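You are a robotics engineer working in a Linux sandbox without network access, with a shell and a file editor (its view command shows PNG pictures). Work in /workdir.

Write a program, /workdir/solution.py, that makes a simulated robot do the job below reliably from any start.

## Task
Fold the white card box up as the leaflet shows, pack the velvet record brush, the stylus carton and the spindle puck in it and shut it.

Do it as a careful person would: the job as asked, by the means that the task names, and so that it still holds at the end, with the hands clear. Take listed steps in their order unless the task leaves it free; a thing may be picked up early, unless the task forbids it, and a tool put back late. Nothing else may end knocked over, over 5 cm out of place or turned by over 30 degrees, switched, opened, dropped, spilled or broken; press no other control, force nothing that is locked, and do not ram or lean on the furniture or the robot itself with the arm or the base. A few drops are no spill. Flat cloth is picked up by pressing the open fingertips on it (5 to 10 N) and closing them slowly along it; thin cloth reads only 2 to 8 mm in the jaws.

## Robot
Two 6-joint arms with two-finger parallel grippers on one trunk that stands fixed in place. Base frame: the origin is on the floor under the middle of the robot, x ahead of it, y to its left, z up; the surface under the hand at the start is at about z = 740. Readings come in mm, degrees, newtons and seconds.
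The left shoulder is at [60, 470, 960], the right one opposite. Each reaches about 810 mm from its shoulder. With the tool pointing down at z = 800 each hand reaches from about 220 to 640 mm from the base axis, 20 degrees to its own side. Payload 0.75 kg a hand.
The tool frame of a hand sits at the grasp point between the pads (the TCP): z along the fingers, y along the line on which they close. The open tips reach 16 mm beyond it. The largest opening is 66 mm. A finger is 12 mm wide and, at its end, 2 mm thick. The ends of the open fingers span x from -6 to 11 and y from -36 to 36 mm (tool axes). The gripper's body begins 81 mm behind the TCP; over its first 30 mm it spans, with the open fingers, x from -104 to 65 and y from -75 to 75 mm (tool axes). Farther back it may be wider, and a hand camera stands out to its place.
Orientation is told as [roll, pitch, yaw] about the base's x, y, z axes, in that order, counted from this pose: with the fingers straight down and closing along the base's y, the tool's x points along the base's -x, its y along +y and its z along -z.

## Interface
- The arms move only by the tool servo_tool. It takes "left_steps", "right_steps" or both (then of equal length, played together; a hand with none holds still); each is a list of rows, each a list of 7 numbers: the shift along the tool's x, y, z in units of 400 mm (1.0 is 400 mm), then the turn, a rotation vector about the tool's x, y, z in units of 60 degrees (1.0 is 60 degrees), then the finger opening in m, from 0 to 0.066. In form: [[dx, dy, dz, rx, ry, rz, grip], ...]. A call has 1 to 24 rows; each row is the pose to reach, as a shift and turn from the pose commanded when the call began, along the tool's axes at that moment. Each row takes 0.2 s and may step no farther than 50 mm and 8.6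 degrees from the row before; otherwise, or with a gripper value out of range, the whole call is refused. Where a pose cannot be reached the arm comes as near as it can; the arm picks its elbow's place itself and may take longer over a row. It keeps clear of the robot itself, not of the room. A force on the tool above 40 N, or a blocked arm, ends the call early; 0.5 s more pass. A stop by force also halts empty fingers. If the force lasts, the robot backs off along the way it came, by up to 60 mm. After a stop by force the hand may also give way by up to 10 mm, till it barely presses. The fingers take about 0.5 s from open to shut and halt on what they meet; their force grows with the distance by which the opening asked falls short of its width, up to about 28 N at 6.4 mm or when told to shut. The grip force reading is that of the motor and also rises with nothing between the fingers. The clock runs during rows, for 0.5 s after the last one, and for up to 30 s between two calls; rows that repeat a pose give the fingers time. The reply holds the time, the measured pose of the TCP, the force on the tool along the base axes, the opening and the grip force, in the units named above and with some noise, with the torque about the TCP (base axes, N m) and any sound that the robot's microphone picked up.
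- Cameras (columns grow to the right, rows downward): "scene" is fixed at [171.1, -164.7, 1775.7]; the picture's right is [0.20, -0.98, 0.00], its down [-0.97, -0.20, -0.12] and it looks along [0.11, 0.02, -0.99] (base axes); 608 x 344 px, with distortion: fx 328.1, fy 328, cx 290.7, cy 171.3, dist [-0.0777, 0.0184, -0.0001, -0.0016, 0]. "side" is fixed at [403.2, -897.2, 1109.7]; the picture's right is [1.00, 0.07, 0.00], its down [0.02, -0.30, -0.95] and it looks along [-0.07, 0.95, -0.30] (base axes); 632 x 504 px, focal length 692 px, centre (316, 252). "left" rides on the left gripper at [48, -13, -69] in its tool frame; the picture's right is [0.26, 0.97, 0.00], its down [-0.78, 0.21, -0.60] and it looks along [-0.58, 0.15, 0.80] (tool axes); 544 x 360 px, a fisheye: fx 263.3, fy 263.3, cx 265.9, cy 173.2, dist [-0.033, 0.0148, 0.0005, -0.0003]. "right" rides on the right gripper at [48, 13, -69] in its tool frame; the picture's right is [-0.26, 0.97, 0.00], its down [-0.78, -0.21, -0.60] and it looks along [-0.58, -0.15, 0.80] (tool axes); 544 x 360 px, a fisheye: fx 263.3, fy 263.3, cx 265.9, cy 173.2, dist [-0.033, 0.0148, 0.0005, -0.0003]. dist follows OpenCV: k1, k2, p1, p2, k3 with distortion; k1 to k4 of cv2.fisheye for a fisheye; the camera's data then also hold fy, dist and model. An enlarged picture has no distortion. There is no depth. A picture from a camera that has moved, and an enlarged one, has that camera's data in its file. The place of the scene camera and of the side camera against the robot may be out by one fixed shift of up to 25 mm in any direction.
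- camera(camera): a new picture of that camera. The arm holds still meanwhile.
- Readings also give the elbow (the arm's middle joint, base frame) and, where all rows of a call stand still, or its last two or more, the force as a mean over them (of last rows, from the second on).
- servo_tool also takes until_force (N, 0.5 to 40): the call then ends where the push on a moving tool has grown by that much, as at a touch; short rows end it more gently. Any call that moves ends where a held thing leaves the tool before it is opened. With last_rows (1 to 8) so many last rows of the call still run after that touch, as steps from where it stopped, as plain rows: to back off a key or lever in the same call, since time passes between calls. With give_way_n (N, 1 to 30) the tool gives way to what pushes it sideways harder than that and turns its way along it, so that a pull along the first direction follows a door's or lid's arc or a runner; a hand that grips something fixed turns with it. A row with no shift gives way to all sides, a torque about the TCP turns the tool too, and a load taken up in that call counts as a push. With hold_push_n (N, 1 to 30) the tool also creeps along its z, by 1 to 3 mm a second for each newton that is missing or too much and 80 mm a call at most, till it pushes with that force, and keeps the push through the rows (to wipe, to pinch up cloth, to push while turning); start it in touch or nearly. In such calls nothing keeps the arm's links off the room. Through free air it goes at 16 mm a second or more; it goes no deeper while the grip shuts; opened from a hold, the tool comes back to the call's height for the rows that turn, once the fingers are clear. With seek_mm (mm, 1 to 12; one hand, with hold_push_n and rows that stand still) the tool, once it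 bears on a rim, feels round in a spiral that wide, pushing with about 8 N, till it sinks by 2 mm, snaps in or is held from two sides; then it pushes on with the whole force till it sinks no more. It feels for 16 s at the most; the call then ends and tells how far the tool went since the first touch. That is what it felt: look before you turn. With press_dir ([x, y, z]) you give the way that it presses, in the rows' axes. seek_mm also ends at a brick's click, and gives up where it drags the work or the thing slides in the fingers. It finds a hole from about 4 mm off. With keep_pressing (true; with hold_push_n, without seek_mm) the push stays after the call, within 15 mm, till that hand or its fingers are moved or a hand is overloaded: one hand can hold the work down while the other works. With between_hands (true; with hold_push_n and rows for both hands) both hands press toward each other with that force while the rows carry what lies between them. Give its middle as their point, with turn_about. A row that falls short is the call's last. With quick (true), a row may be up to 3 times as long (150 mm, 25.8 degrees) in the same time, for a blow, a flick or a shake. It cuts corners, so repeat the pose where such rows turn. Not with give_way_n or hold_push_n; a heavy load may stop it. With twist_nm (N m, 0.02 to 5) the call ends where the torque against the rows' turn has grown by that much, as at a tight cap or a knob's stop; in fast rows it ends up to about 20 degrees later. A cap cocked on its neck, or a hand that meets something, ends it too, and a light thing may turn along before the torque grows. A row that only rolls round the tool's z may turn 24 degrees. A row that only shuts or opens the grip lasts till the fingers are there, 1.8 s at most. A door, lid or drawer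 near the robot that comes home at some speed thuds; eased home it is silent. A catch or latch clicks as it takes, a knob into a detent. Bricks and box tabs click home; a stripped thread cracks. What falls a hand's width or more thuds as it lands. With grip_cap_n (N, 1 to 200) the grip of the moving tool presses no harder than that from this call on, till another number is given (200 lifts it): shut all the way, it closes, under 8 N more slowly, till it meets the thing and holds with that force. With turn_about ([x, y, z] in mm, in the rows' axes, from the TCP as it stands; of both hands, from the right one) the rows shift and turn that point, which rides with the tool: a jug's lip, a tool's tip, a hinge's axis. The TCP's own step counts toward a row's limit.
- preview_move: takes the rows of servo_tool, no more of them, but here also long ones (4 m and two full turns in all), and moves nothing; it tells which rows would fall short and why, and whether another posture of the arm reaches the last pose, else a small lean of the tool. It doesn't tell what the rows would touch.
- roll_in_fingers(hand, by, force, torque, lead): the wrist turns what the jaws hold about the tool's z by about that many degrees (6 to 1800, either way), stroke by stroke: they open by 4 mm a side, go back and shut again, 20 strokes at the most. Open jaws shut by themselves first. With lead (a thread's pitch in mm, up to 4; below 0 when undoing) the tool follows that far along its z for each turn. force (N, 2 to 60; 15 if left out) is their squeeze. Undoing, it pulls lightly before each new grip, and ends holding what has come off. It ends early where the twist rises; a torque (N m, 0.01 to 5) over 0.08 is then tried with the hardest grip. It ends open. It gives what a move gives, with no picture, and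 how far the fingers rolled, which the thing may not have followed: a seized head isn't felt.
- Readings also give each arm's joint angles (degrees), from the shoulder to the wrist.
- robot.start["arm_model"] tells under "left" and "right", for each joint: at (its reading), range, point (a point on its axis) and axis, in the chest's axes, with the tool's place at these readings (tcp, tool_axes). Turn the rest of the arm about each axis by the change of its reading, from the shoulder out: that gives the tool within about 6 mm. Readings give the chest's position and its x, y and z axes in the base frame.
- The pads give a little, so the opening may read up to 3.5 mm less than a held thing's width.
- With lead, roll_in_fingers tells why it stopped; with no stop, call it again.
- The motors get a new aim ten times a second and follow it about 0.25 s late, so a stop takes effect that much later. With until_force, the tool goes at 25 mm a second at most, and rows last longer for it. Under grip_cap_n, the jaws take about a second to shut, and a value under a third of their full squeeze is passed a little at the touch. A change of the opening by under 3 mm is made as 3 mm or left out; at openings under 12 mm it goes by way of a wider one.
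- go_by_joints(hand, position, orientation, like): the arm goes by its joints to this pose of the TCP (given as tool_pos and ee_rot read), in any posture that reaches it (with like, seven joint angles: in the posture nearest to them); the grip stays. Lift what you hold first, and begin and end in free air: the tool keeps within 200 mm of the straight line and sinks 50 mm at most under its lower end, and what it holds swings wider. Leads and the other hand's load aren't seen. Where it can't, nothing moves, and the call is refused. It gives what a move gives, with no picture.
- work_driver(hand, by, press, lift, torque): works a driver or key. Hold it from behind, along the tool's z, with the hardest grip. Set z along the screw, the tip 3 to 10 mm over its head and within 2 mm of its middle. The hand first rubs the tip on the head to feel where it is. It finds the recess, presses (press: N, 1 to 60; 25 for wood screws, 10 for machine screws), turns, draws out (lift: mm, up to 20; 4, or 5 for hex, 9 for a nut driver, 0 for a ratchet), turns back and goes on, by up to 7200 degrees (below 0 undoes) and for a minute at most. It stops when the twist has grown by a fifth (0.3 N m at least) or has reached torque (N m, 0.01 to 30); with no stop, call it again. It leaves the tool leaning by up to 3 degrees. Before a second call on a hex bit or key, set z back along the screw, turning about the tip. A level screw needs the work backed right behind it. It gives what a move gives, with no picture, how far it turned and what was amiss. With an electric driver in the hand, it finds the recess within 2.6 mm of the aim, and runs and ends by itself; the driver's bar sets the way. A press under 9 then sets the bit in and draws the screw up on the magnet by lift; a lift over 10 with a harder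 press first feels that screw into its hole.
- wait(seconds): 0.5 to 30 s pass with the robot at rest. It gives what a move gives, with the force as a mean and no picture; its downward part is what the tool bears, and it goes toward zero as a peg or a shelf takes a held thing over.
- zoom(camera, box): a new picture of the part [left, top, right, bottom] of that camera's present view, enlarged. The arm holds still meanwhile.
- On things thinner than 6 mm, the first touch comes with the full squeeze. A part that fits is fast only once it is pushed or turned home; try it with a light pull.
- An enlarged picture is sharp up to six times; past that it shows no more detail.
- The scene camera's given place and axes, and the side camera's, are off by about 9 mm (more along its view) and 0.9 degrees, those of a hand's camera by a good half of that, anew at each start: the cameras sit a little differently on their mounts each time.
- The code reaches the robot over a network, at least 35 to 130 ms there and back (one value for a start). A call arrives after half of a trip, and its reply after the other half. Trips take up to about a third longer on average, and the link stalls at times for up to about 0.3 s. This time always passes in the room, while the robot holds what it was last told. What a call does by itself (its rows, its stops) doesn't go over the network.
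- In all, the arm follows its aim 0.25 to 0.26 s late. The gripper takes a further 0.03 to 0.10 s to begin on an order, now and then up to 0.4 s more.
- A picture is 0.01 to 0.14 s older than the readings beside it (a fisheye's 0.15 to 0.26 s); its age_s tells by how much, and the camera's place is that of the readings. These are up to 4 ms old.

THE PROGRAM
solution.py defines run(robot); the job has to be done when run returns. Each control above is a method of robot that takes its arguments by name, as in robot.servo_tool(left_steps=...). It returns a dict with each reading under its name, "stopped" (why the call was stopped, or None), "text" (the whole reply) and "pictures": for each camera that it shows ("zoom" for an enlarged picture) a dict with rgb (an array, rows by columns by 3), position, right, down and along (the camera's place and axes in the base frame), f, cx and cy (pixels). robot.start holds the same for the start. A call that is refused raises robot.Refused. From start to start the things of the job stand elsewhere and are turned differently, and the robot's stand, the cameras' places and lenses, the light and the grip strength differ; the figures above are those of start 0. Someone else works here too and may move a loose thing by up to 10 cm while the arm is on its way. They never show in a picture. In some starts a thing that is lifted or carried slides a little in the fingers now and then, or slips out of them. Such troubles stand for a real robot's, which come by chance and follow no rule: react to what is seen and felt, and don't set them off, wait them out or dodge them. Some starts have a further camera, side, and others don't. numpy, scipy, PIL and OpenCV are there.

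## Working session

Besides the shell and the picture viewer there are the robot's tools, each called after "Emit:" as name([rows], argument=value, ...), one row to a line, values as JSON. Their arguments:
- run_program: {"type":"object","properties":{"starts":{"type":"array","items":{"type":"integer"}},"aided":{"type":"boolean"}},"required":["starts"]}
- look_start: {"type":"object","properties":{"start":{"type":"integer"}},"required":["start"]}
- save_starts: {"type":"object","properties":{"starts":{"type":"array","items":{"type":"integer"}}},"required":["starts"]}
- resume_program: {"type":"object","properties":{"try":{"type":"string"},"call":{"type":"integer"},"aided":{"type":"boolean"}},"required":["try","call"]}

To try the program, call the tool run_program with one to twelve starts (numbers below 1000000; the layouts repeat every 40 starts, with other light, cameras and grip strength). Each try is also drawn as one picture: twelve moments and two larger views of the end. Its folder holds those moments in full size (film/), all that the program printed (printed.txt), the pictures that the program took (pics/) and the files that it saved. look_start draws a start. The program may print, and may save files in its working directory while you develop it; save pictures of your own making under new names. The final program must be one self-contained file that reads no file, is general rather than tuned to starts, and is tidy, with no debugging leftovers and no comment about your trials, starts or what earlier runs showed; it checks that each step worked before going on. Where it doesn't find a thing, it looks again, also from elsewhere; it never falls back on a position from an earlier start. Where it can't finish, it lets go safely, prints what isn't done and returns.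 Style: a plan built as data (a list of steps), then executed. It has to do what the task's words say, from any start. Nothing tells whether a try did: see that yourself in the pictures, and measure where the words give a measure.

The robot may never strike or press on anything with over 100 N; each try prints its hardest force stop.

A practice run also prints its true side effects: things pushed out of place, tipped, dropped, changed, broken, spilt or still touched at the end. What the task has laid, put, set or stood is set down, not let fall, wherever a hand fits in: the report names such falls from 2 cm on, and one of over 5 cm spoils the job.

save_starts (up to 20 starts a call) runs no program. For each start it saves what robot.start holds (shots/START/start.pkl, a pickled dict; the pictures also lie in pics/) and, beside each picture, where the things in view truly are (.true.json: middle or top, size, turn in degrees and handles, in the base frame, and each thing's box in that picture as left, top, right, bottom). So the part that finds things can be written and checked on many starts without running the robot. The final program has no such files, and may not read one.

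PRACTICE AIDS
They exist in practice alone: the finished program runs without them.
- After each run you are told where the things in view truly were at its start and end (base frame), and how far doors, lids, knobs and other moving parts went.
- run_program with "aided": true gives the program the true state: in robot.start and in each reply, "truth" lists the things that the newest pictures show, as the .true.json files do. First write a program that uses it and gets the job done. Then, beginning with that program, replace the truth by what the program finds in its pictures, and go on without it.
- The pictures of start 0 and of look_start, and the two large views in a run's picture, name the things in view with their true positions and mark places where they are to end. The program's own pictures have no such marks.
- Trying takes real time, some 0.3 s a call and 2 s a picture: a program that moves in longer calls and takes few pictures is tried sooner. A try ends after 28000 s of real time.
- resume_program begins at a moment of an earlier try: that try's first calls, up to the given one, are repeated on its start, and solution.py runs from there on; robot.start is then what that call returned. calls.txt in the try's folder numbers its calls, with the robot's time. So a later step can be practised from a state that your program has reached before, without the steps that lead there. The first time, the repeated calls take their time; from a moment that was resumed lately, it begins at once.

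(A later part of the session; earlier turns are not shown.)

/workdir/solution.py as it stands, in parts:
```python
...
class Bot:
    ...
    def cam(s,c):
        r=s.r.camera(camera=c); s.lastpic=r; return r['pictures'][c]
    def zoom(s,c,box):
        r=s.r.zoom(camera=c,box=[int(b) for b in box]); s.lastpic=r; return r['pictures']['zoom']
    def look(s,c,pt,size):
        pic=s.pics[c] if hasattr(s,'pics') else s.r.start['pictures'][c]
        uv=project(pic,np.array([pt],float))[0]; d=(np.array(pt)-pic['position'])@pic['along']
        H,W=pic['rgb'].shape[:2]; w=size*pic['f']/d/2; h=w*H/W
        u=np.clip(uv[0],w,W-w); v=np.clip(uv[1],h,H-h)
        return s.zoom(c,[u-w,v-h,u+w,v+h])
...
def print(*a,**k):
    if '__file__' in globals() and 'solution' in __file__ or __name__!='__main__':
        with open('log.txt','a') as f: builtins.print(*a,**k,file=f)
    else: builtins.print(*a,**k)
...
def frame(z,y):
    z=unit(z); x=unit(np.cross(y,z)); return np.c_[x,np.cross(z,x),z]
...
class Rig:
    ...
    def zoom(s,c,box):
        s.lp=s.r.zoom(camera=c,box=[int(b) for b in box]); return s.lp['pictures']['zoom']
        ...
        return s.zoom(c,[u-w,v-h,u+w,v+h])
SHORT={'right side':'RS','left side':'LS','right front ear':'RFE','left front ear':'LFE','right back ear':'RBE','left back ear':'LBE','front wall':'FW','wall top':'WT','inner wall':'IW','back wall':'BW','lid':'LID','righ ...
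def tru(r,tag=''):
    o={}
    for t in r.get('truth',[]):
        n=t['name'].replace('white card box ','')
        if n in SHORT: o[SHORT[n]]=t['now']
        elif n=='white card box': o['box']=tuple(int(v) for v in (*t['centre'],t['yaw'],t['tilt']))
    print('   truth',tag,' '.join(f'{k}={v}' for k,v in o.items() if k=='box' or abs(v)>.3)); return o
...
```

```bash
mkdir -p /workdir/src && cd /workdir && cat > src/a_head.py <<'EOF'
"""Folds the white card box, packs the brush, the carton and the puck into it and shuts it.

Lengths are in mm, angles in degrees and forces in newtons. The box frame has its origin on the table
under the middle of the box's floor, x toward the right side wall and y toward the lid.
"""
from dataclasses import dataclass, replace

import cv2
import numpy as np
from scipy.spatial.transform import Rotation

HANDS = ("left", "right")
TABLE = 740.0
X, Y, Z = np.eye(3)


class Trouble(Exception):
    """A step that could not be done."""


# ---------------------------------------------------------------- geometry

def unit(v):
    v = np.asarray(v, float)
    return v / np.linalg.norm(v)


def cosd(a):
    return np.cos(np.radians(a))


def sind(a):
    return np.sin(np.radians(a))


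def wrap(a, period=360.0):
    return (a + period / 2) % period - period / 2


def Rx(a):
    c, s = cosd(a), sind(a)
    return np.array([[1, 0, 0], [0, c, -s], [0, s, c]])


def Ry(a):
    c, s = cosd(a), sind(a)
    return np.array([[c, 0, s], [0, 1, 0], [-s, 0, c]])


def Rz(a):
    c, s = cosd(a), sind(a)
    return np.array([[c, -s, 0], [s, c, 0], [0, 0, 1]])


def turn(vector):
    """Rotation matrix of a rotation vector in degrees."""
    return cv2.Rodrigues(np.radians(np.asarray(vector, float)))[0]


def turn_of(R):
    """Rotation vector, in degrees, of a rotation matrix."""
    return np.degrees(Rotation.from_matrix(R).as_rotvec())


@dataclass
class Frame:
    origin: np.ndarray
    axes: np.ndarray

    def __call__(self, *point):
        """Base coordinates of a point, or of an array of points, given in this frame."""
        return np.asarray(point[0] if len(point) == 1 else point, float) @ self.axes.T + self.origin

    def local(self, point):
        return (np.asarray(point, float) - self.origin) @ self.axes

    def child(self, origin, axes):
        return Frame(self(origin), self.axes @ axes)


def on_table(x, y, yaw):
    return Frame(np.array([x, y, TABLE]), Rz(yaw))

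EOF
cat > src/b_arm.py <<'EOF'

# ---------------------------------------------------------------- the arms

SHOULDER = {"left": np.array([60.0, 470, 960]), "right": np.array([60.0, -470, 960])}
JOINT_SIGN = {"left": np.array([-1.0, 1, 1, -1, 1, -1]), "right": np.ones(6)}
UPPER_ARM, FOREARM, WRIST, ELBOW_BEND = 305.9, 300.0, 199.7, 11.2
JOINT_RANGE = np.array([[-175, 175], [-104, 70], [2, 178], [-175, 175], [-105, 126], [-175, 175.0]])
STIFFNESS = np.array([2.6, 4, 6, 2.7, 2.4, 2])      # N m per degree
DOWN = np.diag([-1.0, 1, -1])                       # the tool at roll, pitch and yaw zero
FLANGE = Ry(90)
TIP = np.array([3.5, 0, 17])                        # middle of the fingers' ends, tool frame
TIP_HALF_WIDTH = 5.0
WIDE = 66.0


def chain(hand, q):
    """Tool position, tool axes, and a point and the axis of each joint."""
    q = np.asarray(q, float) * JOINT_SIGN[hand]
    shoulder = SHOULDER[hand]
    upper = Rz(q[0]) @ Ry(q[1] + ELBOW_BEND)
    elbow = shoulder + upper[:, 2] * UPPER_ARM
    fore = upper @ Ry(q[2] - ELBOW_BEND - 90)
    wrist = elbow + fore[:, 0] * FOREARM
    rolled = fore @ Rx(q[3])
    bent = rolled @ Ry(q[4])
    R = bent @ Rx(q[5]) @ FLANGE
    points = np.array([shoulder, shoulder, elbow, wrist, wrist, wrist])
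    axes = np.array([Z, upper[:, 1], upper[:, 1], fore[:, 0], rolled[:, 1], bent[:, 0]])
    return wrist + R[:, 2] * WRIST, R, points, axes * JOINT_SIGN[hand][:, None]


def forward(hand, q):
    return Frame(*chain(hand, q)[:2])


def inverse(hand, position, R, flipped=False):
    """Joint angles, elbow up, that bring the tool to this pose, or None."""
    w = position - R[:, 2] * WRIST - SHOULDER[hand]
    d = np.linalg.norm(w)
    if not 60 < d < UPPER_ARM + FOREARM - 1:
        return None
    waist = np.degrees(np.arctan2(w[1], w[0]))
    lean = np.degrees(np.arctan2(np.hypot(w[0], w[1]), w[2])
                      - np.arccos((UPPER_ARM ** 2 + d * d - FOREARM ** 2) / (2 * UPPER_ARM * d)))
    bend = 180 - np.degrees(np.arccos((UPPER_ARM ** 2 + FOREARM ** 2 - d * d) / (2 * UPPER_ARM * FOREARM)))
    M = (Rz(waist) @ Ry(lean + bend - 90)).T @ R @ FLANGE.T
    s = -1 if flipped else 1
    wrist = np.degrees([np.arctan2(s * M[1, 0], -s * M[2, 0]), s * np.arccos(np.clip(M[0, 0], -1, 1)),
                        np.arctan2(s * M[0, 1], s * M[0, 2])])
    return np.r_[waist, lean - ELBOW_BEND, bend + ELBOW_BEND, wrist] * JOINT_SIGN[hand]


def joint_torques(hand, q, point, force):
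    """Torques (N m) with which the joints exert a force at a point."""
    _, _, points, axes = chain(hand, q)
    return np.cross(axes, point - points) @ force / 1000


def slack(hand, q):
    """By how much friction holds each joint back, and by how much it sags."""
    _, R, points, axes = chain(hand, q)
    shoulder, elbow, wrist = points[1:4]
    weight = np.zeros(6)
    for at, mass, joints in (((shoulder + elbow) / 2, 0.8, 2), ((elbow + wrist) / 2, 0.7, 3),
                             (wrist + R[:, 2] * 80, 0.9, 6)):
        weight[:joints] -= 9.81e-3 * mass * np.cross(axes, at - points)[:joints, 2]
    friction = np.array([0.15, 0.5 + 0.07 * weight[1], 0.35, 0.2, 0.3, 0.18])
    sag = np.array([0, 0.21 * (weight[1] - 4.3), -0.65 * (weight[2] - 3.6), 0, 1.2 * weight[4], 0])
    return friction, sag


@dataclass
class Aim:
    """Where a hand is to be.

    point is where the end of one finger (finger: +1 or -1 along the tool's y) or the middle between
    them (0) is to lie, corner which of its corners (+1 or -1 along the tool's x; 0: its middle).
    span is the distance between the fingers, grip the opening asked for, push the force to exert.
    """
    point: np.ndarray
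    axes: np.ndarray
    span: float = 0.0
    finger: float = 0.0
    corner: float = 0.0
    grip: float = None
    push: tuple = (0.0, 0.0, 0.0)

    @property
    def offset(self):
        return TIP + [self.corner * TIP_HALF_WIDTH, self.finger * self.span / 2, 0]

    @property
    def tool(self):
        return Frame(self.point - self.axes @ self.offset, self.axes)

    @property
    def opening(self):
        return self.span if self.grip is None else self.grip

    def moved(self, shift, **changes):
        return replace(self, point=self.point + shift, **changes)

    def seen_as(self, other):
        """The same pose, told by the point of the hand that the other aim uses."""
        same = replace(self, finger=other.finger, corner=other.corner)
        return replace(same, point=self.tool(same.offset))

    def toward(self, other, t):
        start = self.seen_as(other)

        def mix(a, b):
            return np.asarray(a) * (1 - t) + np.asarray(b) * t

        return replace(other, point=mix(start.point, other.point), span=mix(self.span, other.span),
                       axes=self.axes @ turn(turn_of(self.axes.T @ other.axes) * t),
                       grip=mix(self.opening, other.opening), push=mix(self.push, other.push))


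class Arm:
    """One arm: its readings, its calibration and what it was last told."""

    def __init__(self, hand, reply):
        self.hand = hand
        self.offsets = np.zeros(6)      # true joint angles less the readings
        self.mount = np.zeros(6)        # shift and turn of the hand's camera from its nominal place
        self.bias = np.zeros(6)         # what slack() misses
        self.way = np.zeros(6)          # the way each joint last moved
        self.read(reply)
        self.rebase(self.opening)

    def read(self, reply):
        hand = self.hand
        coarse = np.array(reply[hand + "_joint angles"], float)[[0, 1, 3, 4, 5, 6]]
        R = Rotation.from_euler("xyz", reply[hand + "_ee_rot"], degrees=True).as_matrix() @ DOWN
        fine = inverse(hand, np.array(reply[hand + "_tool_pos"], float), R, coarse[4] < 0)
        self.q = coarse if fine is None or abs(fine - coarse).max() > 2 else fine
        self.force = np.array(reply[hand + "_wrist_force"], float)
        self.opening = reply[hand + "_opening"]
        self.squeeze = reply[hand + "_finger_force"]

    def rebase(self, grip):
        """Take the measured pose as the commanded one."""
        self.sent, self.goal = self.q.copy(), self.q.copy()
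        self.aim = replace(self.now(), grip=grip)

    @property
    def tool(self):
        return forward(self.hand, self.q + self.offsets)

    def now(self, like=None):
        """The measured pose as an aim."""
        aim = Aim(self.tool(TIP), self.tool.axes, self.opening)
        return aim if like is None else aim.seen_as(like)

    def solve(self, aim):
        """Joint readings at which the hand is at the aim, or None."""
        q = inverse(self.hand, aim.tool.origin, aim.axes)
        if q is None:
            return None
        q = q - self.offsets
        return q if ((q > JOINT_RANGE[:, 0] + 4) & (q < JOINT_RANGE[:, 1] - 4)).all() else None

    def command(self, q, aim):
        """Joint angles to ask for so that the soft joints come to rest at q and exert the aim's push."""
        friction, sag = slack(self.hand, q)
        lead = joint_torques(self.hand, q + self.offsets, aim.point, np.asarray(aim.push)) / STIFFNESS
        if np.any(aim.push):
            self.way = np.clip(lead / 0.6, -0.5, 0.5)
        else:
            self.way = np.clip(self.way + (q - self.goal) / 0.12, -1, 1)
        self.goal, self.aim = q, aim
        return q - sag - self.bias + lead + friction * self.way

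    def line(self, aims, step, swing):
        """Straight stretches through the aims, as (joint angles, aim) for each row."""
        path, last = [], self.aim
        for aim in aims:
            n = max(np.linalg.norm(aim.point - last.seen_as(aim).point) / step,
                    np.linalg.norm(turn_of(last.axes.T @ aim.axes)) / swing,
                    np.linalg.norm(np.subtract(aim.push, last.push)) / 6, abs(aim.span - last.span) / 14, 1)
            n = int(np.ceil(n - 1e-6))
            path += [last.toward(aim, i / n) for i in range(1, n)] + [aim]
            last = aim
        path = [(self.solve(aim), aim) for aim in path]
        if any(q is None for q, _ in path):
            raise Trouble(f"the {self.hand} hand does not reach {aims[-1].point.round()}")
        return path

    def sweep(self, aims):
        """Like line(), but straight in the joints' angles."""
        path, last = [], self.goal
        for aim in aims:
            q = self.solve(aim)
            if q is None:
                raise Trouble(f"the {self.hand} hand does not reach {aim.point.round()}")
            n = int(np.ceil(max(abs(q - last) @ [1 / 3, 1 / 3, 1 / 5, 1 / 9, 1 / 9, 1 / 9] / 1.5, 1)))
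            path += [(last + (q - last) * i / n, aim) for i in range(1, n + 1)]
            last = q
        return path

    def rows(self, path):
        """Commanded joint angles and openings for a path, in steps that a row may take."""
        out, last = [], self.sent
        for q, aim in path:
            q = self.command(q, aim)
            a, b = forward(self.hand, last), forward(self.hand, q)
            n = int(max(np.linalg.norm(b.origin - a.origin) / 42,
                        np.linalg.norm(turn_of(a.axes.T @ b.axes)) / 7.5)) + 1
            out += [(last + (q - last) * i / n, aim.opening) for i in range(1, n + 1)]
            last = q
        return out


class Arms:
    """Moves the two arms along aims."""

    def __init__(self, robot):
        self.robot = robot
        self.reply = robot.start
        self.arm = {hand: Arm(hand, robot.start) for hand in HANDS}
        self.sounds = []

    def __getitem__(self, hand):
        return self.arm[hand]

    def take(self, reply):
        self.reply = reply
        for arm in self.arm.values():
            arm.read(reply)

    def anchor(self, hand):
        """Command an absolute pose close by, from which the relative rows can be reckoned."""
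        arm = self.arm[hand]
        tool = forward(hand, arm.q)
        position = tool.origin + 4 * Z
        angles = Rotation.from_matrix(tool.axes @ DOWN).as_euler("xyz", degrees=True)
        self.take(self.robot.go_by_joints(hand=hand, position=position.tolist(), orientation=angles.tolist()))
        arm.rebase(arm.aim.opening)
        arm.sent = inverse(hand, position, tool.axes, arm.q[4] < 0)

    def play(self, paths, **options):
        """Run the hands' paths together. Returns whether they ran to their ends."""
        rows = {hand: self.arm[hand].rows(path) for hand, path in paths.items()}
        count = max(map(len, rows.values()))
        for first in range(0, count, 24):
            steps = {}
            for hand, own in rows.items():
                arm = self.arm[hand]
                start, steps[hand + "_steps"] = forward(hand, arm.sent), []
                for i in range(first, min(first + 24, count)):
                    arm.sent, opening = own[min(i, len(own) - 1)]
                    tool = forward(hand, arm.sent)
                    row = np.r_[start.local(tool.origin) / 400, turn_of(start.axes.T @ tool.axes) / 60,
                                np.clip(opening, 0, WIDE) / 1000]
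                    steps[hand + "_steps"].append(row.tolist())
            self.take(self.robot.servo_tool(**steps, **options))
            if self.reply["stopped"]:
                for hand in rows:
                    self.arm[hand].rebase(self.arm[hand].aim.opening)
                return False
        return True

    def move(self, hand, *aims, step=25.0, swing=6.0, **options):
        return self.play({hand: self.arm[hand].line(aims, step, swing)}, **options)

    def stay(self, hand, rows=2, **options):
        arm = self.arm[hand]
        return self.play({hand: [(arm.goal, arm.aim)] * rows}, **options)

    def swing_to(self, hand, *aims):
        arm = self.arm[hand]
        done = self.play({hand: arm.sweep(aims)})
        arm.bias += 0.6 * np.clip(arm.q - arm.goal, -1.5, 1.5)
        return done

    def settle(self, hand, within=1.0, tries=3):
        """Nudge the joints until the hand rests at its aim."""
        arm = self.arm[hand]
        for _ in range(tries):
            if np.linalg.norm(arm.tool(TIP) - arm.aim.tool(TIP)) < within:
                return
            error = arm.goal - arm.q
            off = abs(error) > [0.06, 0.06, 0.08, 0.15, 0.15, 0.3]
            arm.bias -= np.where(off, error, 0) * np.where(np.sign(error) != np.sign(arm.way), 0.7, 0.9)
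            arm.way = np.where(off, np.sign(error), arm.way)
            self.stay(hand)

EOF
cat > dev/dbg.py <<'EOF'

# ======== DEV ========
import builtins, pickle, json, time
np.set_printoptions(precision=1,suppress=True,linewidth=200)
def print(*a,**k):
    if __name__!='__main__':
        with open('log.txt','a') as f: builtins.print(*a,**k,file=f)
    else: builtins.print(*a,**k)
SHORT={'right side':'RS','left side':'LS','right front ear':'RFE','left front ear':'LFE','right back ear':'RBE','left back ear':'LBE','front wall':'FW','wall top':'WT','inner wall':'IW','back wall':'BW','lid':'LID','right lid wing':'RW','left lid wing':'LW','lid flap':'FL'}
TRUTH={}
def tru(r,only=None,quiet=False):
    o={}
    for t in r.get('truth',[]):
        n=t['name'].replace('white card box ','')
        if n in SHORT: o[SHORT[n]]=t['now']
        elif n=='white card box': o['box']=tuple(int(v) for v in (*t['centre'],t['yaw'],t['tilt']))
        elif 'centre' in t: TRUTH[n]=t
    new={k:v for k,v in o.items() if (k=='box' and v!=TRUTH.get(k)) or (k!='box' and abs(v-TRUTH.get(k,0))>.35) or k in (only or ())}
    TRUTH.update(new if not quiet else o)
    if not quiet: print(' |',' '.join(f'{k}={v}' for k,v in new.items()))
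    return TRUTH
OFF8={'left':[-1.11,-0.3,0.04,2.84,0.3,-2.88],'right':[0.68,-0.72,1.15,-0.36,-2.83,0.07]}
KNOWN=set()
_take=Arms.take
def take(s,r):
    _take(s,r)
    if r.get('stopped'): print('STOPPED',r['stopped'])
    if not KNOWN: KNOWN.update(s.robot.start.keys())
    for k in r:
        if k not in KNOWN and 'mean' not in k: print('!!',k,str(r[k])[:300])
Arms.take=take
def show(A,h,tag,F=None,only=None):
    a=A[h]; n=a.now(a.aim); F=F or Frame(np.zeros(3),np.eye(3))
    print(f"{tag} {h[0]}",F.local(n.point),'err',F.axes.T@(n.point-a.aim.point),'rot',F.axes.T@turn_of(n.axes@a.aim.axes.T),'F',(F.axes.T@a.force).round().astype(int),'op',a.opening,a.squeeze,end=''); tru(A.reply,only)
def distort(pic,P):
    x=P[:,0]/P[:,2]; y=P[:,1]/P[:,2]; m=pic.get('model')
    if m=='fisheye':
        r=np.hypot(P[:,0],P[:,1])+1e-9; t=np.arctan2(r,P[:,2]); k=pic['dist']
        td=t*(1+k[0]*t**2+k[1]*t**4+k[2]*t**6+k[3]*t**8); x=P[:,0]/r*td; y=P[:,1]/r*td
    elif m:
        k1,k2,p1,p2,k3=pic['dist']; r2=x*x+y*y; f=1+k1*r2+k2*r2**2+k3*r2**3
        x,y=x*f+2*p1*x*y+p2*(r2+2*x*x),y*f+p1*(r2+2*y*y)+2*p2*x*y
    return np.c_[pic['f']*x+pic['cx'],pic.get('fy',pic['f'])*y+pic['cy']]
PICS={}
def peek(A,c,pt,size):
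    if c not in PICS: PICS[c]=A.robot.camera(camera=c)['pictures'][c]
    pic=PICS[c]; R=np.array([pic['right'],pic['down'],pic['along']],float).T; P=(np.array([pt],float)-pic['position'])@R
    uv=distort(pic,P)[0]; H,W=pic['rgb'].shape[:2]; w=size*pic['f']/P[0,2]/2; h=w*H/W
    u=np.clip(uv[0],w,W-w); v=np.clip(uv[1],h,H-h)
    r=A.robot.zoom(camera=c,box=[int(b) for b in (u-w,v-h,u+w,v+h)]); tru(r,quiet=True); return r
def begin(robot,off=OFF8):
    A=Arms(robot); tru(robot.start,quiet=True)
    for h in HANDS:
        A[h].offsets=np.array(off[h],float); A.anchor(h)
    return A
def boxnow(A,dyaw=0):
    tru(A.robot.camera(camera='scene'),quiet=True); b=TRUTH['box']; return on_table(b[0],b[1],b[3]+dyaw)
EOF
cat > dev/e11.py <<'EOF'
def hinge_aim(H,u,z,roll,span,lean=0,flip=1,**k):
    R=H.axes@Ry(-roll)@Rx(lean)@Rz(-90*flip)@DOWN
    corner=float(np.clip(-R[2,0]*30,-1,1))
    return Aim(H(u,0,z),R,span,-flip,corner,**k)
def run(robot):
    A=begin(robot); B=boxnow(A,.3); h='left'; a=A[h]
    H=B.child([86.6,30,0],np.eye(3)); P=(0,0,-25.)
    G=lambda *x,**k: hinge_aim(H,*x,**k)
    A.swing_to(h,G(-8,80,-2.5,66)); A.move(h,G(-8,10,-2.5,66)); A.settle(h); show(A,h,'above',H)
    A.move(h,G(-8,3,-2.5,66),G(-8,3,-2.5,66,push=P),step=3); show(A,h,'press',H)
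    def pivot(): return H.local(a.now(a.aim).point)[[0,2]]
    for top in (32,50,50):
        u,z=pivot()
        A.move(h,G(u,z,-2.5,60,grip=0 if top>32 else 48,push=P),grip_cap_n=12); A.stay(h,5); show(A,h,'closed',H)
        u,z=pivot(); w=a.opening
        for r in (10,20,top) if top==32 else (10,20,30,40,50):
            A.move(h,G(u,z,r,w,grip=a.aim.grip,push=P),swing=3); show(A,h,r,H); w=a.opening
            if a.opening<12 and r>=20: break
        peek(A,'side',H(0,0,30),300)
        A.move(h,G(u,z,r,66,push=P)); A.stay(h,3); show(A,h,'open',H,['RS']); print(A.reply['text'][-600:] if top==32 else '')
        u,z=pivot(); A.move(h,G(u,z,-2.5,66,push=P)); show(A,h,'back',H,['RS'])
    A.move(h,G(u,z,0,66)); A.move(h,G(u-10,80,0,66)); show(A,h,'up',H,['RS'])
    A.take(robot.wait(seconds=30)); tru(A.reply,['RS'])
EOF
cat > mk.sh <<'EOF'
#!/bin/bash
# usage: mk.sh e11  -> dev build
cd /workdir; cat src/*.py dev/dbg.py $(for n in "$@"; do echo dev/$n.py; done) > solution.py; python3 -m py_compile solution.py
EOF
cat > lg.sh <<'EOF'
#!/bin/bash
cd /workdir; cat $(ls -d runs/* | tail -${1:-1} | head -1)/log.txt
EOF
chmod +x mk.sh lg.sh; ./mk.sh e11
```

```text
(no output)
```

Emit:
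run_program(starts=[8], aided=true)

```text
start 8: the program ran to its end; ended at 89 s after 44 calls; force stops 0; side effects: none; picture: runs/019_start8/film.png
truly, at the start (base frame, mm): white card box middle [343.0, 69.0, 741.0], turned 3.0 degrees; velvet record brush middle [423.0, -366.0, 750.0], turned -64.0 degrees; white card box inside top [342.0, 71.0, 743.0], turned 3.0 degrees; stylus carton middle [437.0, -241.0, 749.0], turned 93.0 degrees; spindle puck middle [465.0, -150.0, 748.0], turned 19.0 degrees; white card box back wall middle [336.0, 177.0, 741.0], turned to -0.0 degrees (shut 90.0, open 0.0); white card box left side middle [230.0, 62.0, 741.0], turned to -0.0 degrees (shut 90.0, open 0.0); white card box right side middle [456.0, 76.0, 741.0], turned to -0.0 degrees (shut 90.0, open 0.0); white card box front wall middle [349.0, -39.0, 741.0], turned to -0.0 degrees (shut 90.0, open 0.0); white card box left back ear middle [223.0, 170.0, 741.0], turned to 0.0 degrees (shut 90.0, open 0.0); white card box right back ear middle [449.0, 183.0, 741.0], turned to 0.0 degrees (shut 90.0, open 0.0); white card box wall top middle [351.0, -69.0, 741.0], turned to -0.0 degrees (shut 90.0, open 0.0); white card box left front ear middle [236.0, -45.0, 741.0], turned to -0.0 degrees (shut 90.0, open 0.0); white card box right front ear middle [462.0, -32.0, 741.0], turned to -0.0 degrees (shut 90.0, open 0.0); white card box inner wall middle [352.0, -98.0, 741.0], turned to -0.0 degrees (shut 90.0, open 0.0); white card box lid middle [330.0, 280.0, 741.0], turned to 0.0 degrees (shut 90.0, open 0.0)
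truly, at the end (base frame, mm): white card box middle [341.0, 72.0, 742.0], turned 3.0 degrees; velvet record brush middle [423.0, -366.0, 750.0], turned -64.0 degrees; white card box inside top [341.0, 74.0, 743.0], turned 3.0 degrees; stylus carton middle [437.0, -241.0, 749.0], turned 93.0 degrees; spindle puck middle [465.0, -150.0, 748.0], turned 19.0 degrees; white card box right side middle [446.0, 77.0, 760.0], turned to 44.0 degrees (shut 90.0, open 0.0); white card box right back ear middle [441.0, 185.0, 760.0], turned to 0.0 degrees (shut 90.0, open 0.0); white card box right front ear middle [451.0, -30.0, 760.0], turned to 0.0 degrees (shut 90.0, open 0.0); white card box back wall middle [335.0, 180.0, 741.0], turned to -0.0 degrees (shut 90.0, open 0.0); box leaflet middle [631.0, 179.0, 873.0], turned -87.0 degrees; white card box front wall middle [346.0, -36.0, 742.0], turned to 0.1 degrees (shut 90.0, open 0.0); white card box right lid wing middle [433.0, 291.0, 742.0], turned to 0.0 degrees (shut 90.0, open 0.0); white card box wall top middle [347.0, -66.0, 742.0], turned to 0.0 degrees (shut 90.0, open 0.0); white card box lid middle [330.0, 283.0, 741.0], turned to 0.0 degrees (shut 90.0, open 0.0); white card box inner wall middle [349.0, -95.0, 742.0], turned to -0.0 degrees (shut 90.0, open 0.0); white card box left side middle [228.0, 67.0, 742.0], turned to 0.0 degrees (shut 90.0, open 0.0)
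truly, parts that move: white card box back wall turns from 90 (shut) to 0 (open) degrees: -0 at the start, -0 to 0.1 on the way, -0 at the end; white card box left side turns from 90 (shut) to 0 (open) degrees: -0 at the start, -0 to -0 on the way, 0 at the end; white card box right side turns from 90 (shut) to 0 (open) degrees: -0 at the start, -0 to 86.5 on the way, 44 at the end; white card box front wall turns from 90 (shut) to 0 (open) degrees: -0 at the start, -0 to 0.1 on the way, 0.1 at the end; white card box left back ear turns from 90 (shut) to 0 (open) degrees: 0 at the start, 0 to 0.1 on the way, 0.1 at the end; white card box right back ear turns from 90 (shut) to 0 (open) degrees: 0 at the start, 0 to 0 on the way, 0 at the end; white card box wall top turns from 90 (shut) to 0 (open) degrees: -0 at the start, -0 to -0 on the way, 0 at the end; white card box left front ear turns from 90 (shut) to 0 (open) degrees: -0 at the start, -0 to -0 on the way, -0 at the end
```

```bash
cd /workdir && ./lg.sh
```

```text
!! left joints allow a turn about the tool's z of [130.0, -210.0]
!! left joints allow a turn about the tool's z of [130.0, -210.0]
!! left joints allow a turn about the tool's z of [130.0, -210.0]
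!! left joints allow a turn about the tool's z of [130.0, -210.0]
!! left joints allow a turn about the tool's z of [130.0, -210.0]
above l [-8.3 -0.4 10.9] err [-0.3 -0.4  0.9] rot [-0.   0.3  0.2] F [-1  1 -6] op 66.0 0.0 | 
!! left joints allow a turn about the tool's z of [130.0, -210.0]
press l [-6.  -1.3  2.9] err [ 2.  -1.3 -0.1] rot [-0.6 -0.2  0.2] F [ 6 -6 25] op 65.7 0.0 | box=(342, 69, 741, 3, 0)
!! left joints allow a turn about the tool's z of [130.0, -210.0]
!! left joints allow a turn about the tool's z of [130.0, -210.0]
closed l [-5.6 -1.2  2.9] err [ 0.4 -1.2  0.1] rot [-0.5  0.1  0.1] F [ 8 -8 28] op 59.4 12.4 | box=(343, 69, 741, 3, 0)
!! left joints allow a turn about the tool's z of [140.0, -200.0]
10 l [-5.4 -0.8  3.4] err [ 0.3 -0.8  0.5] rot [-0.4  0.5  0. ] F [  6 -10  27] op 58.7 10.9 | RS=14.0
!! left joints allow a turn about the tool's z of [150.0, -190.0]
20 l [-5.6 -0.5  3.5] err [ 0.1 -0.5  0.5] rot [0.2 0.4 0.1] F [ 5 -7 29] op 58.1 11.6 | RS=25.6
!! left joints allow a turn about the tool's z of [180.0, -170.0]
32 l [-0.7  0.4  3.6] err [5.  0.4 0.7] rot [ 0.2  0.1 -0. ] F [ 4 -2 19] op 51.2 6.7 | box=(341, 69, 741, 3, 0) RS=34.3
!! left joints allow a turn about the tool's z of [180.0, -170.0]
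!! left joints allow a turn about the tool's z of [180.0, -170.0]
open l [-1.2  0.5  3.5] err [4.5 0.5 0.5] rot [ 0.2 -0.5 -0.1] F [ 3 -2 21] op 62.7 0.0 | box=(340, 70, 741, 3, 0) RS=13.6
 0.0
left_joint angles: [54.6, 41.9, 0.0, 90.7, -49.3, 38.1, 4.4]
left_elbow: [202.0, 270.9, 1143.9]
right_tool_pos: [415.4, -366.3, 1031.3]
right_ee_rot: [-0.4, 1.3, 0.0]
right_wrist_force: [-2.6, -0.4, 0.0]
right_mean force: [-2.6, -0.55, -0.34]
right_torque: [0.0, -0.03, -0.01]
right_opening: 66.0
right_finger_force: 0.0
right_joint angles: [16.2, 3.2, 0.0, 91.7, 0.0, 86.5, 16.2]
right_elbow: [132.9, -449.0, 1256.0]
left joints allow a turn about the tool's z of: [180.0, -170.0]
chest position: [-0.4, -0.3, 960.0]
chest axes: [[1.0, 0.0, 0.0002], [0.0, 1.0, 0.0001], [-0.0002, -0.0001, 1.0]]
!! left joints allow a turn about the tool's z of [130.0, -210.0]
back l [-2.7  0.   3.2] err [-1.5  0.  -0.2] rot [-0.3 -0.3 -0.3] F [-7  6 24] op 66.0 0.0 | box=(339, 70, 741, 3, 0) RS=13.6
!! left joints allow a turn about the tool's z of [130.0, -210.0]
!! left joints allow a turn about the tool's z of [130.0, -210.0]
closed l [-1.9  0.1  2.9] err [ 0.8  0.1 -0.3] rot [ 0.   0.7 -0.5] F [ 1 -3 28] op 49.8 12.2 | 
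!! left joints allow a turn about the tool's z of [140.0, -200.0]
10 l [-1.6  0.3  3.2] err [0.3 0.3 0.3] rot [ 0.   0.4 -0.6] F [ 6 -8 29] op 49.5 10.6 | RS=26.7
!! left joints allow a turn about the tool's z of [150.0, -190.0]
20 l [-1.4  0.4  3.4] err [0.5 0.4 0.4] rot [ 0.3  0.5 -0.4] F [ 4 -6 30] op 48.8 10.6 | RS=36.8
!! left joints allow a turn about the tool's z of [170.0, -170.0]
30 l [-1.   0.9  3.5] err [0.9 0.9 0.6] rot [ 0.6  0.1 -0.2] F [-1 -1 29] op 48.5 11.2 | box=(340, 70, 741, 3, 0) RS=47.0
!! left joints allow a turn about the tool's z of [190.0, -150.0]
40 l [-0.6  0.6  3.7] err [1.2 0.6 0.7] rot [ 0.3  0.2 -0.4] F [-1  2 25] op 47.9 10.4 | RS=56.9
!! left joints allow a turn about the tool's z of [210.0, -130.0]
50 l [-0.3  0.2  4.4] err [1.6 0.2 1.4] rot [-0.2  0.4  0.3] F [-3  4 26] op 47.2 11.2 | RS=66.9
!! left joints allow a turn about the tool's z of [210.0, -130.0]
!! left joints allow a turn about the tool's z of [210.0, -130.0]
open l [-0.6  0.1  3.8] err [1.3 0.1 0.8] rot [ 0.4 -0.5 -0.5] F [-1  0 24] op 62.0 0.1 | box=(340, 71, 741, 3, 0) RS=31.8

!! left joints allow a turn about the tool's z of [130.0, -210.0]
back l [-2.1 -1.5  3.4] err [-1.5 -1.5 -0.4] rot [-0.3 -0.4 -0.1] F [-5  6 23] op 65.7 0.0 | box=(339, 71, 741, 3, 0) RS=31.6
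!! left joints allow a turn about the tool's z of [130.0, -210.0]
!! left joints allow a turn about the tool's z of [130.0, -210.0]
closed l [-0.3 -2.   2.9] err [ 1.8 -2.  -0.4] rot [-0.   0.9 -0.2] F [-12   8  28] op 41.6 12.0 | box=(340, 71, 741, 3, 0) RS=30.6
!! left joints allow a turn about the tool's z of [140.0, -200.0]
10 l [-0.3 -1.6  3. ] err [-0.  -1.6  0.1] rot [-0.3  0.5 -0.2] F [  7 -10  27] op 40.9 10.2 | RS=44.0
!! left joints allow a turn about the tool's z of [150.0, -190.0]
20 l [-0.  -1.5  3.3] err [ 0.2 -1.5  0.4] rot [-0.2  0.3 -0.3] F [ 6 -8 26] op 40.3 11.5 | RS=54.8
!! left joints allow a turn about the tool's z of [170.0, -170.0]
30 l [-0.2 -1.2  3.3] err [ 0.1 -1.2  0.4] rot [ 0.1  0.3 -0. ] F [ 2 -7 27] op 39.9 10.1 | box=(341, 71, 741, 3, 0) RS=65.2
!! left joints allow a turn about the tool's z of [190.0, -150.0]
40 l [-0.2 -1.1  3.9] err [ 0.  -1.1  1. ] rot [-0.2  0.4 -0. ] F [-2  3 26] op 38.9 10.8 | RS=75.7
!! left joints allow a turn about the tool's z of [210.0, -130.0]
50 l [-0.3 -1.2  4.3] err [ 0.  -1.2  1.3] rot [-0.3  0.1  0.1] F [-5  3 25] op 38.6 12.0 | RS=86.5
!! left joints allow a turn about the tool's z of [210.0, -130.0]
!! left joints allow a turn about the tool's z of [210.0, -130.0]
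open l [-0.1 -1.1  4.1] err [ 0.2 -1.1  1.1] rot [ 0.8 -0.6 -0.7] F [-5  2 26] op 62.0 0.2 | RS=44.0

!! left joints allow a turn about the tool's z of [130.0, -210.0]
back l [-1.2 -2.7  3.3] err [-1.1 -2.7 -0.8] rot [-0.6 -0.4  0.1] F [-5  5 21] op 65.3 0.0 | box=(340, 72, 741, 3, 0) RS=44.0
!! left joints allow a turn about the tool's z of [130.0, -210.0]
!! left joints allow a turn about the tool's z of [130.0, -210.0]
up l [-10.8   2.3  76.5] err [-0.7  2.3 -3.5] rot [ 0.4  0.4 -0.3] F [-1  0 -5] op 66.0 0.0 | box=(341, 72, 742, 3, 0) RS=44.0
 | RS=44.0
```

```bash
cd /workdir
sed -i "s/if k not in KNOWN and 'mean' not in k:/if k not in KNOWN and 'mean' not in k and 'joints allow' not in k:/" dev/dbg.py
cat >> dev/dbg.py <<'EOF'
def hinge_aim(H,u,z,roll,span,lean=0,flip=1,finger=-1,v=0,**k):
    R=H.axes@Ry(-roll)@Rx(lean)@Rz(-90*flip)@DOWN
    corner=float(np.clip(-R[2,0]*30,-1,1))
    return Aim(H(u,v,z),R,span,finger*flip,corner,**k)
def holdat(A,h,p,az,tilt,f=25):
    R=Rz(az)@Ry(-tilt)@DOWN; a=Aim(p,R,0,0,float(np.clip(-R[2,0]*30,-1,1)))
    A.swing_to(h,a.moved(Z*110)); A.move(h,a.moved(Z*10)); A.settle(h); A.move(h,a,a.moved(0,push=(0,0,-f)),step=3); show(A,h,'hold')
def unhold(A,h,up=110):
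    a=A[h].aim; A.move(h,a.moved(0,push=(0,0,0)),a.moved(Z*up,push=(0,0,0)))
EOF
cat > dev/e12.py <<'EOF'
def run(robot):
    A=begin(robot); B=boxnow(A,.3); h='left'; a=A[h]
    H=B.child([86.6,30,0],np.eye(3))
    holdat(A,'right',B(0,-105,3),65,25)
    G=lambda u,z,roll=0,span=20: hinge_aim(H,u,z,roll,span,lean=-15,finger=1)
    arc=lambda r,t,**k: G(r*cosd(t),1.5+r*sind(t),**k)
    A.move(h,G(55,80),G(55,25)); A.settle(h); show(A,h,'beside',H,['RS'])
    for u in (40,30,20,10,0): A.move(h,G(u,25 if u>15 else 32),step=3); show(A,h,u,H,['RS'])
    t0=90
    for t in (105,120,135,150,160,170):
        A.move(h,*[arc(40,x) for x in np.arange(t0,t+1,5)]); show(A,h,t,H,['RS'])
        if t==135: peek(A,'side',H(0,0,30),300)
        t0=max(50,t-85); A.move(h,*[arc(40,x) for x in np.arange(t,t0-1,-7)]); show(A,h,'back',H,['RS'])
    peek(A,'side',H(0,0,30),300)
EOF
./mk.sh e12
```

```text
(no output)
```

Emit:
resume_program(try="019_start8", call=43, aided=true)

```text
start 8: the program ran to its end; ended at 125 s after 33 calls; force stops 0; side effects: care box front is still touched; care box right side is still touched; picture: runs/020_start8/film.png
truly, at the start (base frame, mm): white card box middle [343.0, 69.0, 741.0], turned 3.0 degrees; velvet record brush middle [423.0, -366.0, 750.0], turned -64.0 degrees; white card box inside top [342.0, 71.0, 743.0], turned 3.0 degrees; stylus carton middle [437.0, -241.0, 749.0], turned 93.0 degrees; spindle puck middle [465.0, -150.0, 748.0], turned 19.0 degrees; white card box back wall middle [336.0, 177.0, 741.0], turned to -0.0 degrees (shut 90.0, open 0.0); white card box left side middle [230.0, 62.0, 741.0], turned to -0.0 degrees (shut 90.0, open 0.0); white card box right side middle [456.0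, 76.0, 741.0], turned to -0.0 degrees (shut 90.0, open 0.0); white card box front wall middle [349.0, -39.0, 741.0], turned to -0.0 degrees (shut 90.0, open 0.0); white card box left back ear middle [223.0, 170.0, 741.0], turned to 0.0 degrees (shut 90.0, open 0.0); white card box right back ear middle [449.0, 183.0, 741.0], turned to 0.0 degrees (shut 90.0, open 0.0); white card box wall top middle [351.0, -69.0, 741.0], turned to -0.0 degrees (shut 90.0, open 0.0); white card box left front ear middle [236.0, -45.0, 741.0], turned to -0.0 degrees (shut 90.0, open 0.0); white card box right front ear middle [462.0, -32.0, 741.0], turned to -0.0 degrees (shut 90.0, open 0.0); white card box inner wall middle [352.0, -98.0, 741.0], turned to -0.0 degrees (shut 90.0, open 0.0); white card box lid middle [330.0, 280.0, 741.0], turned to 0.0 degrees (shut 90.0, open 0.0)
truly, at the end (base frame, mm): white card box middle [340.0, 72.0, 742.0], turned 3.0 degrees; velvet record brush middle [423.0, -366.0, 750.0], turned -64.0 degrees; white card box inside top [340.0, 74.0, 743.0], turned 3.0 degrees; stylus carton middle [437.0, -241.0, 749.0], turned 93.0 degrees; spindle puck middle [465.0, -150.0, 748.0], turned 19.0 degrees; white card box front wall middle [346.0, -36.0, 741.0], turned to -0.0 degrees (shut 90.0, open 0.0); white card box wall top middle [347.0, -66.0, 741.0], turned to 0.2 degrees (shut 90.0, open 0.0); white card box right side middle [428.0, 76.0, 768.0], turned to 86.9 degrees (shut 90.0, open 0.0); white card box inner wall middle [349.0, -95.0, 742.0], turned to -0.0 degrees (shut 90.0, open 0.0); white card box right back ear middle [423.0, 184.0, 768.0], turned to -1.1 degrees (shut 90.0, open 0.0); white card box right front ear middle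 [434.0, -31.0, 768.0], turned to -1.1 degrees (shut 90.0, open 0.0); white card box left front ear middle [233.0, -41.0, 742.0], turned to 1.3 degrees (shut 90.0, open 0.0); white card box back wall middle [335.0, 180.0, 742.0], turned to -0.1 degrees (shut 90.0, open 0.0); white card box left side middle [227.0, 66.0, 742.0], turned to 0.0 degrees (shut 90.0, open 0.0); white card box right lid wing middle [432.0, 291.0, 742.0], turned to 0.0 degrees (shut 90.0, open 0.0); white card box lid middle [330.0, 283.0, 742.0], turned to 0.0 degrees (shut 90.0, open 0.0)
truly, parts that move: white card box back wall turns from 90 (shut) to 0 (open) degrees: -0 at the start, -1.6 to 0.1 on the way, -0.1 at the end; white card box left side turns from 90 (shut) to 0 (open) degrees: -0 at the start, -0 to -0 on the way, 0 at the end; white card box right side turns from 90 (shut) to 0 (open) degrees: -0 at the start, -0 to 138.7 on the way, 86.9 at the end; white card box front wall turns from 90 (shut) to 0 (open) degrees: -0 at the start, -0 to 1.4 on the way, -0 at the end; white card box left back ear turns from 90 (shut) to 0 (open) degrees: 0 at the start, 0 to 0.1 on the way, 0 at the end; white card box right back ear turns from 90 (shut) to 0 (open) degrees: 0 at the start, -4.2 to 0 on the way, -1.1 at the end; white card box wall top turns from 90 (shut) to 0 (open) degrees: -0 at the start, -0 to 0.2 on the way, 0.2 at the end; white card box left front ear turns from 90 (shut) to 0 (open) degrees: -0 at the start, -0 to 1.4 on the way, 1.3 at the end
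```

```bash
cd /workdir && ./lg.sh
```

```text
hold r [345.7 -34.8 743.1] err [-1.3 -1.9  0.1] rot [-0.1  0.2 -0.2] F [ 3  4 24] op 0.0 18.0 | 
beside l [55.8 -1.5 25.6] err [ 0.8 -1.5  0.6] rot [-0.3 -0.2  0. ] F [  9 -11  -3] op 20.1 0.6 | RS=32.5
40 l [45.1 -1.5 28.1] err [ 5.1 -1.5  3.1] rot [-0.4 -0.6  0.4] F [12 -9 -4] op 20.5 0.1 | RS=36.1
30 l [39.9 -1.6 34.1] err [ 9.9 -1.6  9.1] rot [-1.  -1.4  0.6] F [13 -8 -2] op 20.8 1.5 | box=(341, 72, 741, 3, 0) RS=44.5
20 l [28.1 -1.6 32.5] err [ 8.1 -1.6  7.5] rot [-0.7 -1.2  0.3] F [11 -8 -2] op 20.5 1.4 | box=(341, 72, 742, 3, 0) RS=60.2
10 l [17.2 -1.4 36.1] err [ 7.2 -1.4  4.1] rot [-0.6 -0.9  0.5] F [11 -9 -4] op 20.5 1.0 | RS=72.6
0 l [ 9.  -1.3 37.8] err [ 9.  -1.3  5.8] rot [-0.6 -1.1  0.7] F [12 -8 -2] op 20.8 1.4 | RS=82.6
105 l [-3.1 -0.9 42.9] err [ 7.3 -0.9  2.7] rot [-0.2 -1.   0.2] F [ 12 -10  -6] op 20.8 1.9 | box=(340, 72, 744, 3, 1) FW=1.4 RS=97.8 LFE=1.4 BW=-1.6 LID=-0.5
back l [26.3 -0.  38.5] err [ 4.  -0.   3.8] rot [-0.2 -0.8 -0.4] F [-7  9  2] op 20.1 0.6 | box=(340, 72, 743, 3, 1) FW=0.9 RS=63.3 BW=-1.1
120 l [-9.2  0.3 42.1] err [10.8  0.3  6. ] rot [-0.4 -1.2  0.3] F [11 -6 -2] op 20.8 2.2 | box=(340, 72, 742, 3, 0) FW=-0.0 RS=105.9 BW=-0.1 LID=0.1
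back l [28.6 -0.5 36.5] err [ 2.9 -0.5  4.3] rot [ 0.  -0.7 -0.4] F [-8  8  2] op 20.1 0.3 | RS=60.2
135 l [-18.6  -1.1  37.5] err [ 9.7 -1.1  7.7] rot [-0.7 -1.3  0.5] F [10 -5  0] op 20.5 1.9 | box=(340, 72, 741, 3, 0) RS=120.4
back l [27.7 -1.4 36.5] err [ 2.5 -1.4  3.9] rot [-0.2 -0.6 -0.5] F [-8  8  3] op 20.1 0.1 | box=(340, 72, 742, 3, 0) RS=62.3
150 l [-24.9  -3.   30.1] err [ 9.7 -3.   8.6] rot [-1.1 -1.4  0.5] F [2 2 7] op 20.5 1.1 | box=(340, 72, 741, 3, 0) RS=134.3
back l [18.8 -1.3 41.7] err [ 2.5 -1.3  3.7] rot [-0.1 -0.6 -0.2] F [-8  8  1] op 20.1 0.1 | box=(340, 72, 742, 3, 0) RS=72.2 RFE=-0.4
160 l [-25.3  -4.2  27.7] err [12.3 -4.2 12.6] rot [-1.6 -1.6  0.7] F [ 5  0 11] op 20.5 1.1 | box=(340, 72, 741, 3, 0) RS=136.9 RFE=-2.2 RBE=-1.7
back l [12.1 -1.3 43.8] err [ 2.4 -1.3  3.5] rot [-0.1 -0.6 -0.3] F [-8  7  1] op 20.1 0.3 | box=(340, 72, 742, 3, 0) RS=79.7 RBE=-1.2 RFE=-1.2
170 l [-24.2  -5.8  25.4] err [15.2 -5.8 16.9] rot [-1.6 -2.1  0.5] F [ 5  0 13] op 20.8 1.5 | box=(340, 72, 741, 3, 0) RS=138.7 RFE=-4.5 RBE=-4.2
back l [ 5.4 -2.1 44.9] err [ 2.6 -2.1  3.5] rot [-0.1 -0.6 -0.3] F [-8  8  2] op 20.1 0.1 | box=(340, 72, 742, 3, 0) RS=86.9 RBE=-1.1 RFE=-1.1
```

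```bash
cd /workdir && cat > dev/e12.py <<'EOF'
def run(robot):
    A=begin(robot); B=boxnow(A,.3); h='left'; a=A[h]
    H=B.child([86.6,30,0],np.eye(3))
    holdat(A,'right',B(-10,-105,3),65,25)
    G=lambda u,z,roll=0,span=40: hinge_aim(H,u,z,roll,span,lean=-15,finger=1)
    arc=lambda r,t,**k: G(r*cosd(t),1.5+r*sind(t),**k)
    A.move(h,G(50,80),G(50,25)); A.settle(h); show(A,h,'beside',H,['RS'])
    def out():
        A.move(h,*[arc(42,x) for x in np.arange(t,40,-10)],G(45,30)); show(A,h,'   rest',H,['RS'])
    for t,wait in ((110,0),(125,0),(150,0),(150,0),(150,20),(150,0),(180,0),(180,20)):
        A.move(h,G(30,25),*[arc(42,x) for x in np.arange(60,t+1,5)]); show(A,h,t,H,['RS'])
        if wait: A.take(robot.wait(seconds=wait)); show(A,h,'waited',H,['RS'])
        out()
    A.take(robot.wait(seconds=30)); tru(A.reply,['RS'])
    A.move(h,G(45,80),G(-20,80),G(-20,30),G(70,25)); show(A,h,'opened',H,['RS'])
    A.move(h,G(70,15)); show(A,h,'opened',H,['RS'])
    A.move(h,G(70,90)); show(A,h,'rest',H,['RS'])
EOF
./mk.sh e12
```

```text
(no output)
```

Emit:
resume_program(try="019_start8", call=43, aided=true)

```text
start 8: the program ran to its end; ended at 215 s after 37 calls; force stops 0; side effects: care box front is still touched; picture: runs/021_start8/film.png
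truly, at the start (base frame, mm): white card box middle [343.0, 69.0, 741.0], turned 3.0 degrees; velvet record brush middle [423.0, -366.0, 750.0], turned -64.0 degrees; white card box inside top [342.0, 71.0, 743.0], turned 3.0 degrees; stylus carton middle [437.0, -241.0, 749.0], turned 93.0 degrees; spindle puck middle [465.0, -150.0, 748.0], turned 19.0 degrees; white card box back wall middle [336.0, 177.0, 741.0], turned to -0.0 degrees (shut 90.0, open 0.0); white card box left side middle [230.0, 62.0, 741.0], turned to -0.0 degrees (shut 90.0, open 0.0); white card box right side middle [456.0, 76.0, 741.0], turned to -0.0 degrees (shut 90.0, open 0.0); white card box front wall middle [349.0, -39.0, 741.0], turned to -0.0 degrees (shut 90.0, open 0.0); white card box left back ear middle [223.0, 170.0, 741.0], turned to 0.0 degrees (shut 90.0, open 0.0); white card box right back ear middle [449.0, 183.0, 741.0], turned to 0.0 degrees (shut 90.0, open 0.0); white card box wall top middle [351.0, -69.0, 741.0], turned to -0.0 degrees (shut 90.0, open 0.0); white card box left front ear middle [236.0, -45.0, 741.0], turned to -0.0 degrees (shut 90.0, open 0.0); white card box right front ear middle [462.0, -32.0, 741.0], turned to -0.0 degrees (shut 90.0, open 0.0); white card box inner wall middle [352.0, -98.0, 741.0], turned to -0.0 degrees (shut 90.0, open 0.0); white card box lid middle [330.0, 280.0, 741.0], turned to 0.0 degrees (shut 90.0, open 0.0)
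truly, at the end (base frame, mm): white card box middle [341.0, 72.0, 742.0], turned 3.0 degrees; velvet record brush middle [423.0, -366.0, 750.0], turned -64.0 degrees; white card box inside top [341.0, 74.0, 743.0], turned 3.0 degrees; stylus carton middle [437.0, -241.0, 749.0], turned 93.0 degrees; spindle puck middle [465.0, -150.0, 748.0], turned 19.0 degrees; white card box front wall middle [346.0, -36.0, 741.0], turned to -0.0 degrees (shut 90.0, open 0.0); white card box wall top middle [347.0, -66.0, 741.0], turned to 0.3 degrees (shut 90.0, open 0.0); white card box inner wall middle [349.0, -95.0, 742.0], turned to -0.0 degrees (shut 90.0, open 0.0); white card box right side middle [441.0, 77.0, 764.0], turned to 58.7 degrees (shut 90.0, open 0.0); white card box left front ear middle [233.0, -41.0, 742.0], turned to 1.3 degrees (shut 90.0, open 0.0); white card box right front ear middle [449.0, -30.0, 762.0], turned to -6.9 degrees (shut 90.0, open 0.0); white card box right back ear middle [439.0, 185.0, 762.0], turned to -7.0 degrees (shut 90.0, open 0.0); white card box left side middle [228.0, 67.0, 742.0], turned to 0.0 degrees (shut 90.0, open 0.0); box leaflet middle [631.0, 179.0, 873.0], turned -87.0 degrees; white card box back wall middle [335.0, 180.0, 742.0], turned to -0.0 degrees (shut 90.0, open 0.0); white card box right lid wing middle [432.0, 292.0, 742.0], turned to 0.0 degrees (shut 90.0, open 0.0)
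truly, parts that move: white card box back wall turns from 90 (shut) to 0 (open) degrees: -0 at the start, -1.4 to -0 on the way, -0 at the end; white card box left side turns from 90 (shut) to 0 (open) degrees: -0 at the start, -0 to -0 on the way, 0 at the end; white card box right side turns from 90 (shut) to 0 (open) degrees: -0 at the start, -0 to 149.4 on the way, 58.7 at the end; white card box front wall turns from 90 (shut) to 0 (open) degrees: -0 at the start, -0 to 1 on the way, -0 at the end; white card box left back ear turns from 90 (shut) to 0 (open) degrees: 0 at the start, 0 to 0.1 on the way, 0 at the end; white card box right back ear turns from 90 (shut) to 0 (open) degrees: 0 at the start, -32.9 to 0 on the way, -7 at the end; white card box wall top turns from 90 (shut) to 0 (open) degrees: -0 at the start, -0 to 0.3 on the way, 0.3 at the end; white card box left front ear turns from 90 (shut) to 0 (open) degrees: -0 at the start, -0 to 1.4 on the way, 1.3 at the end
```

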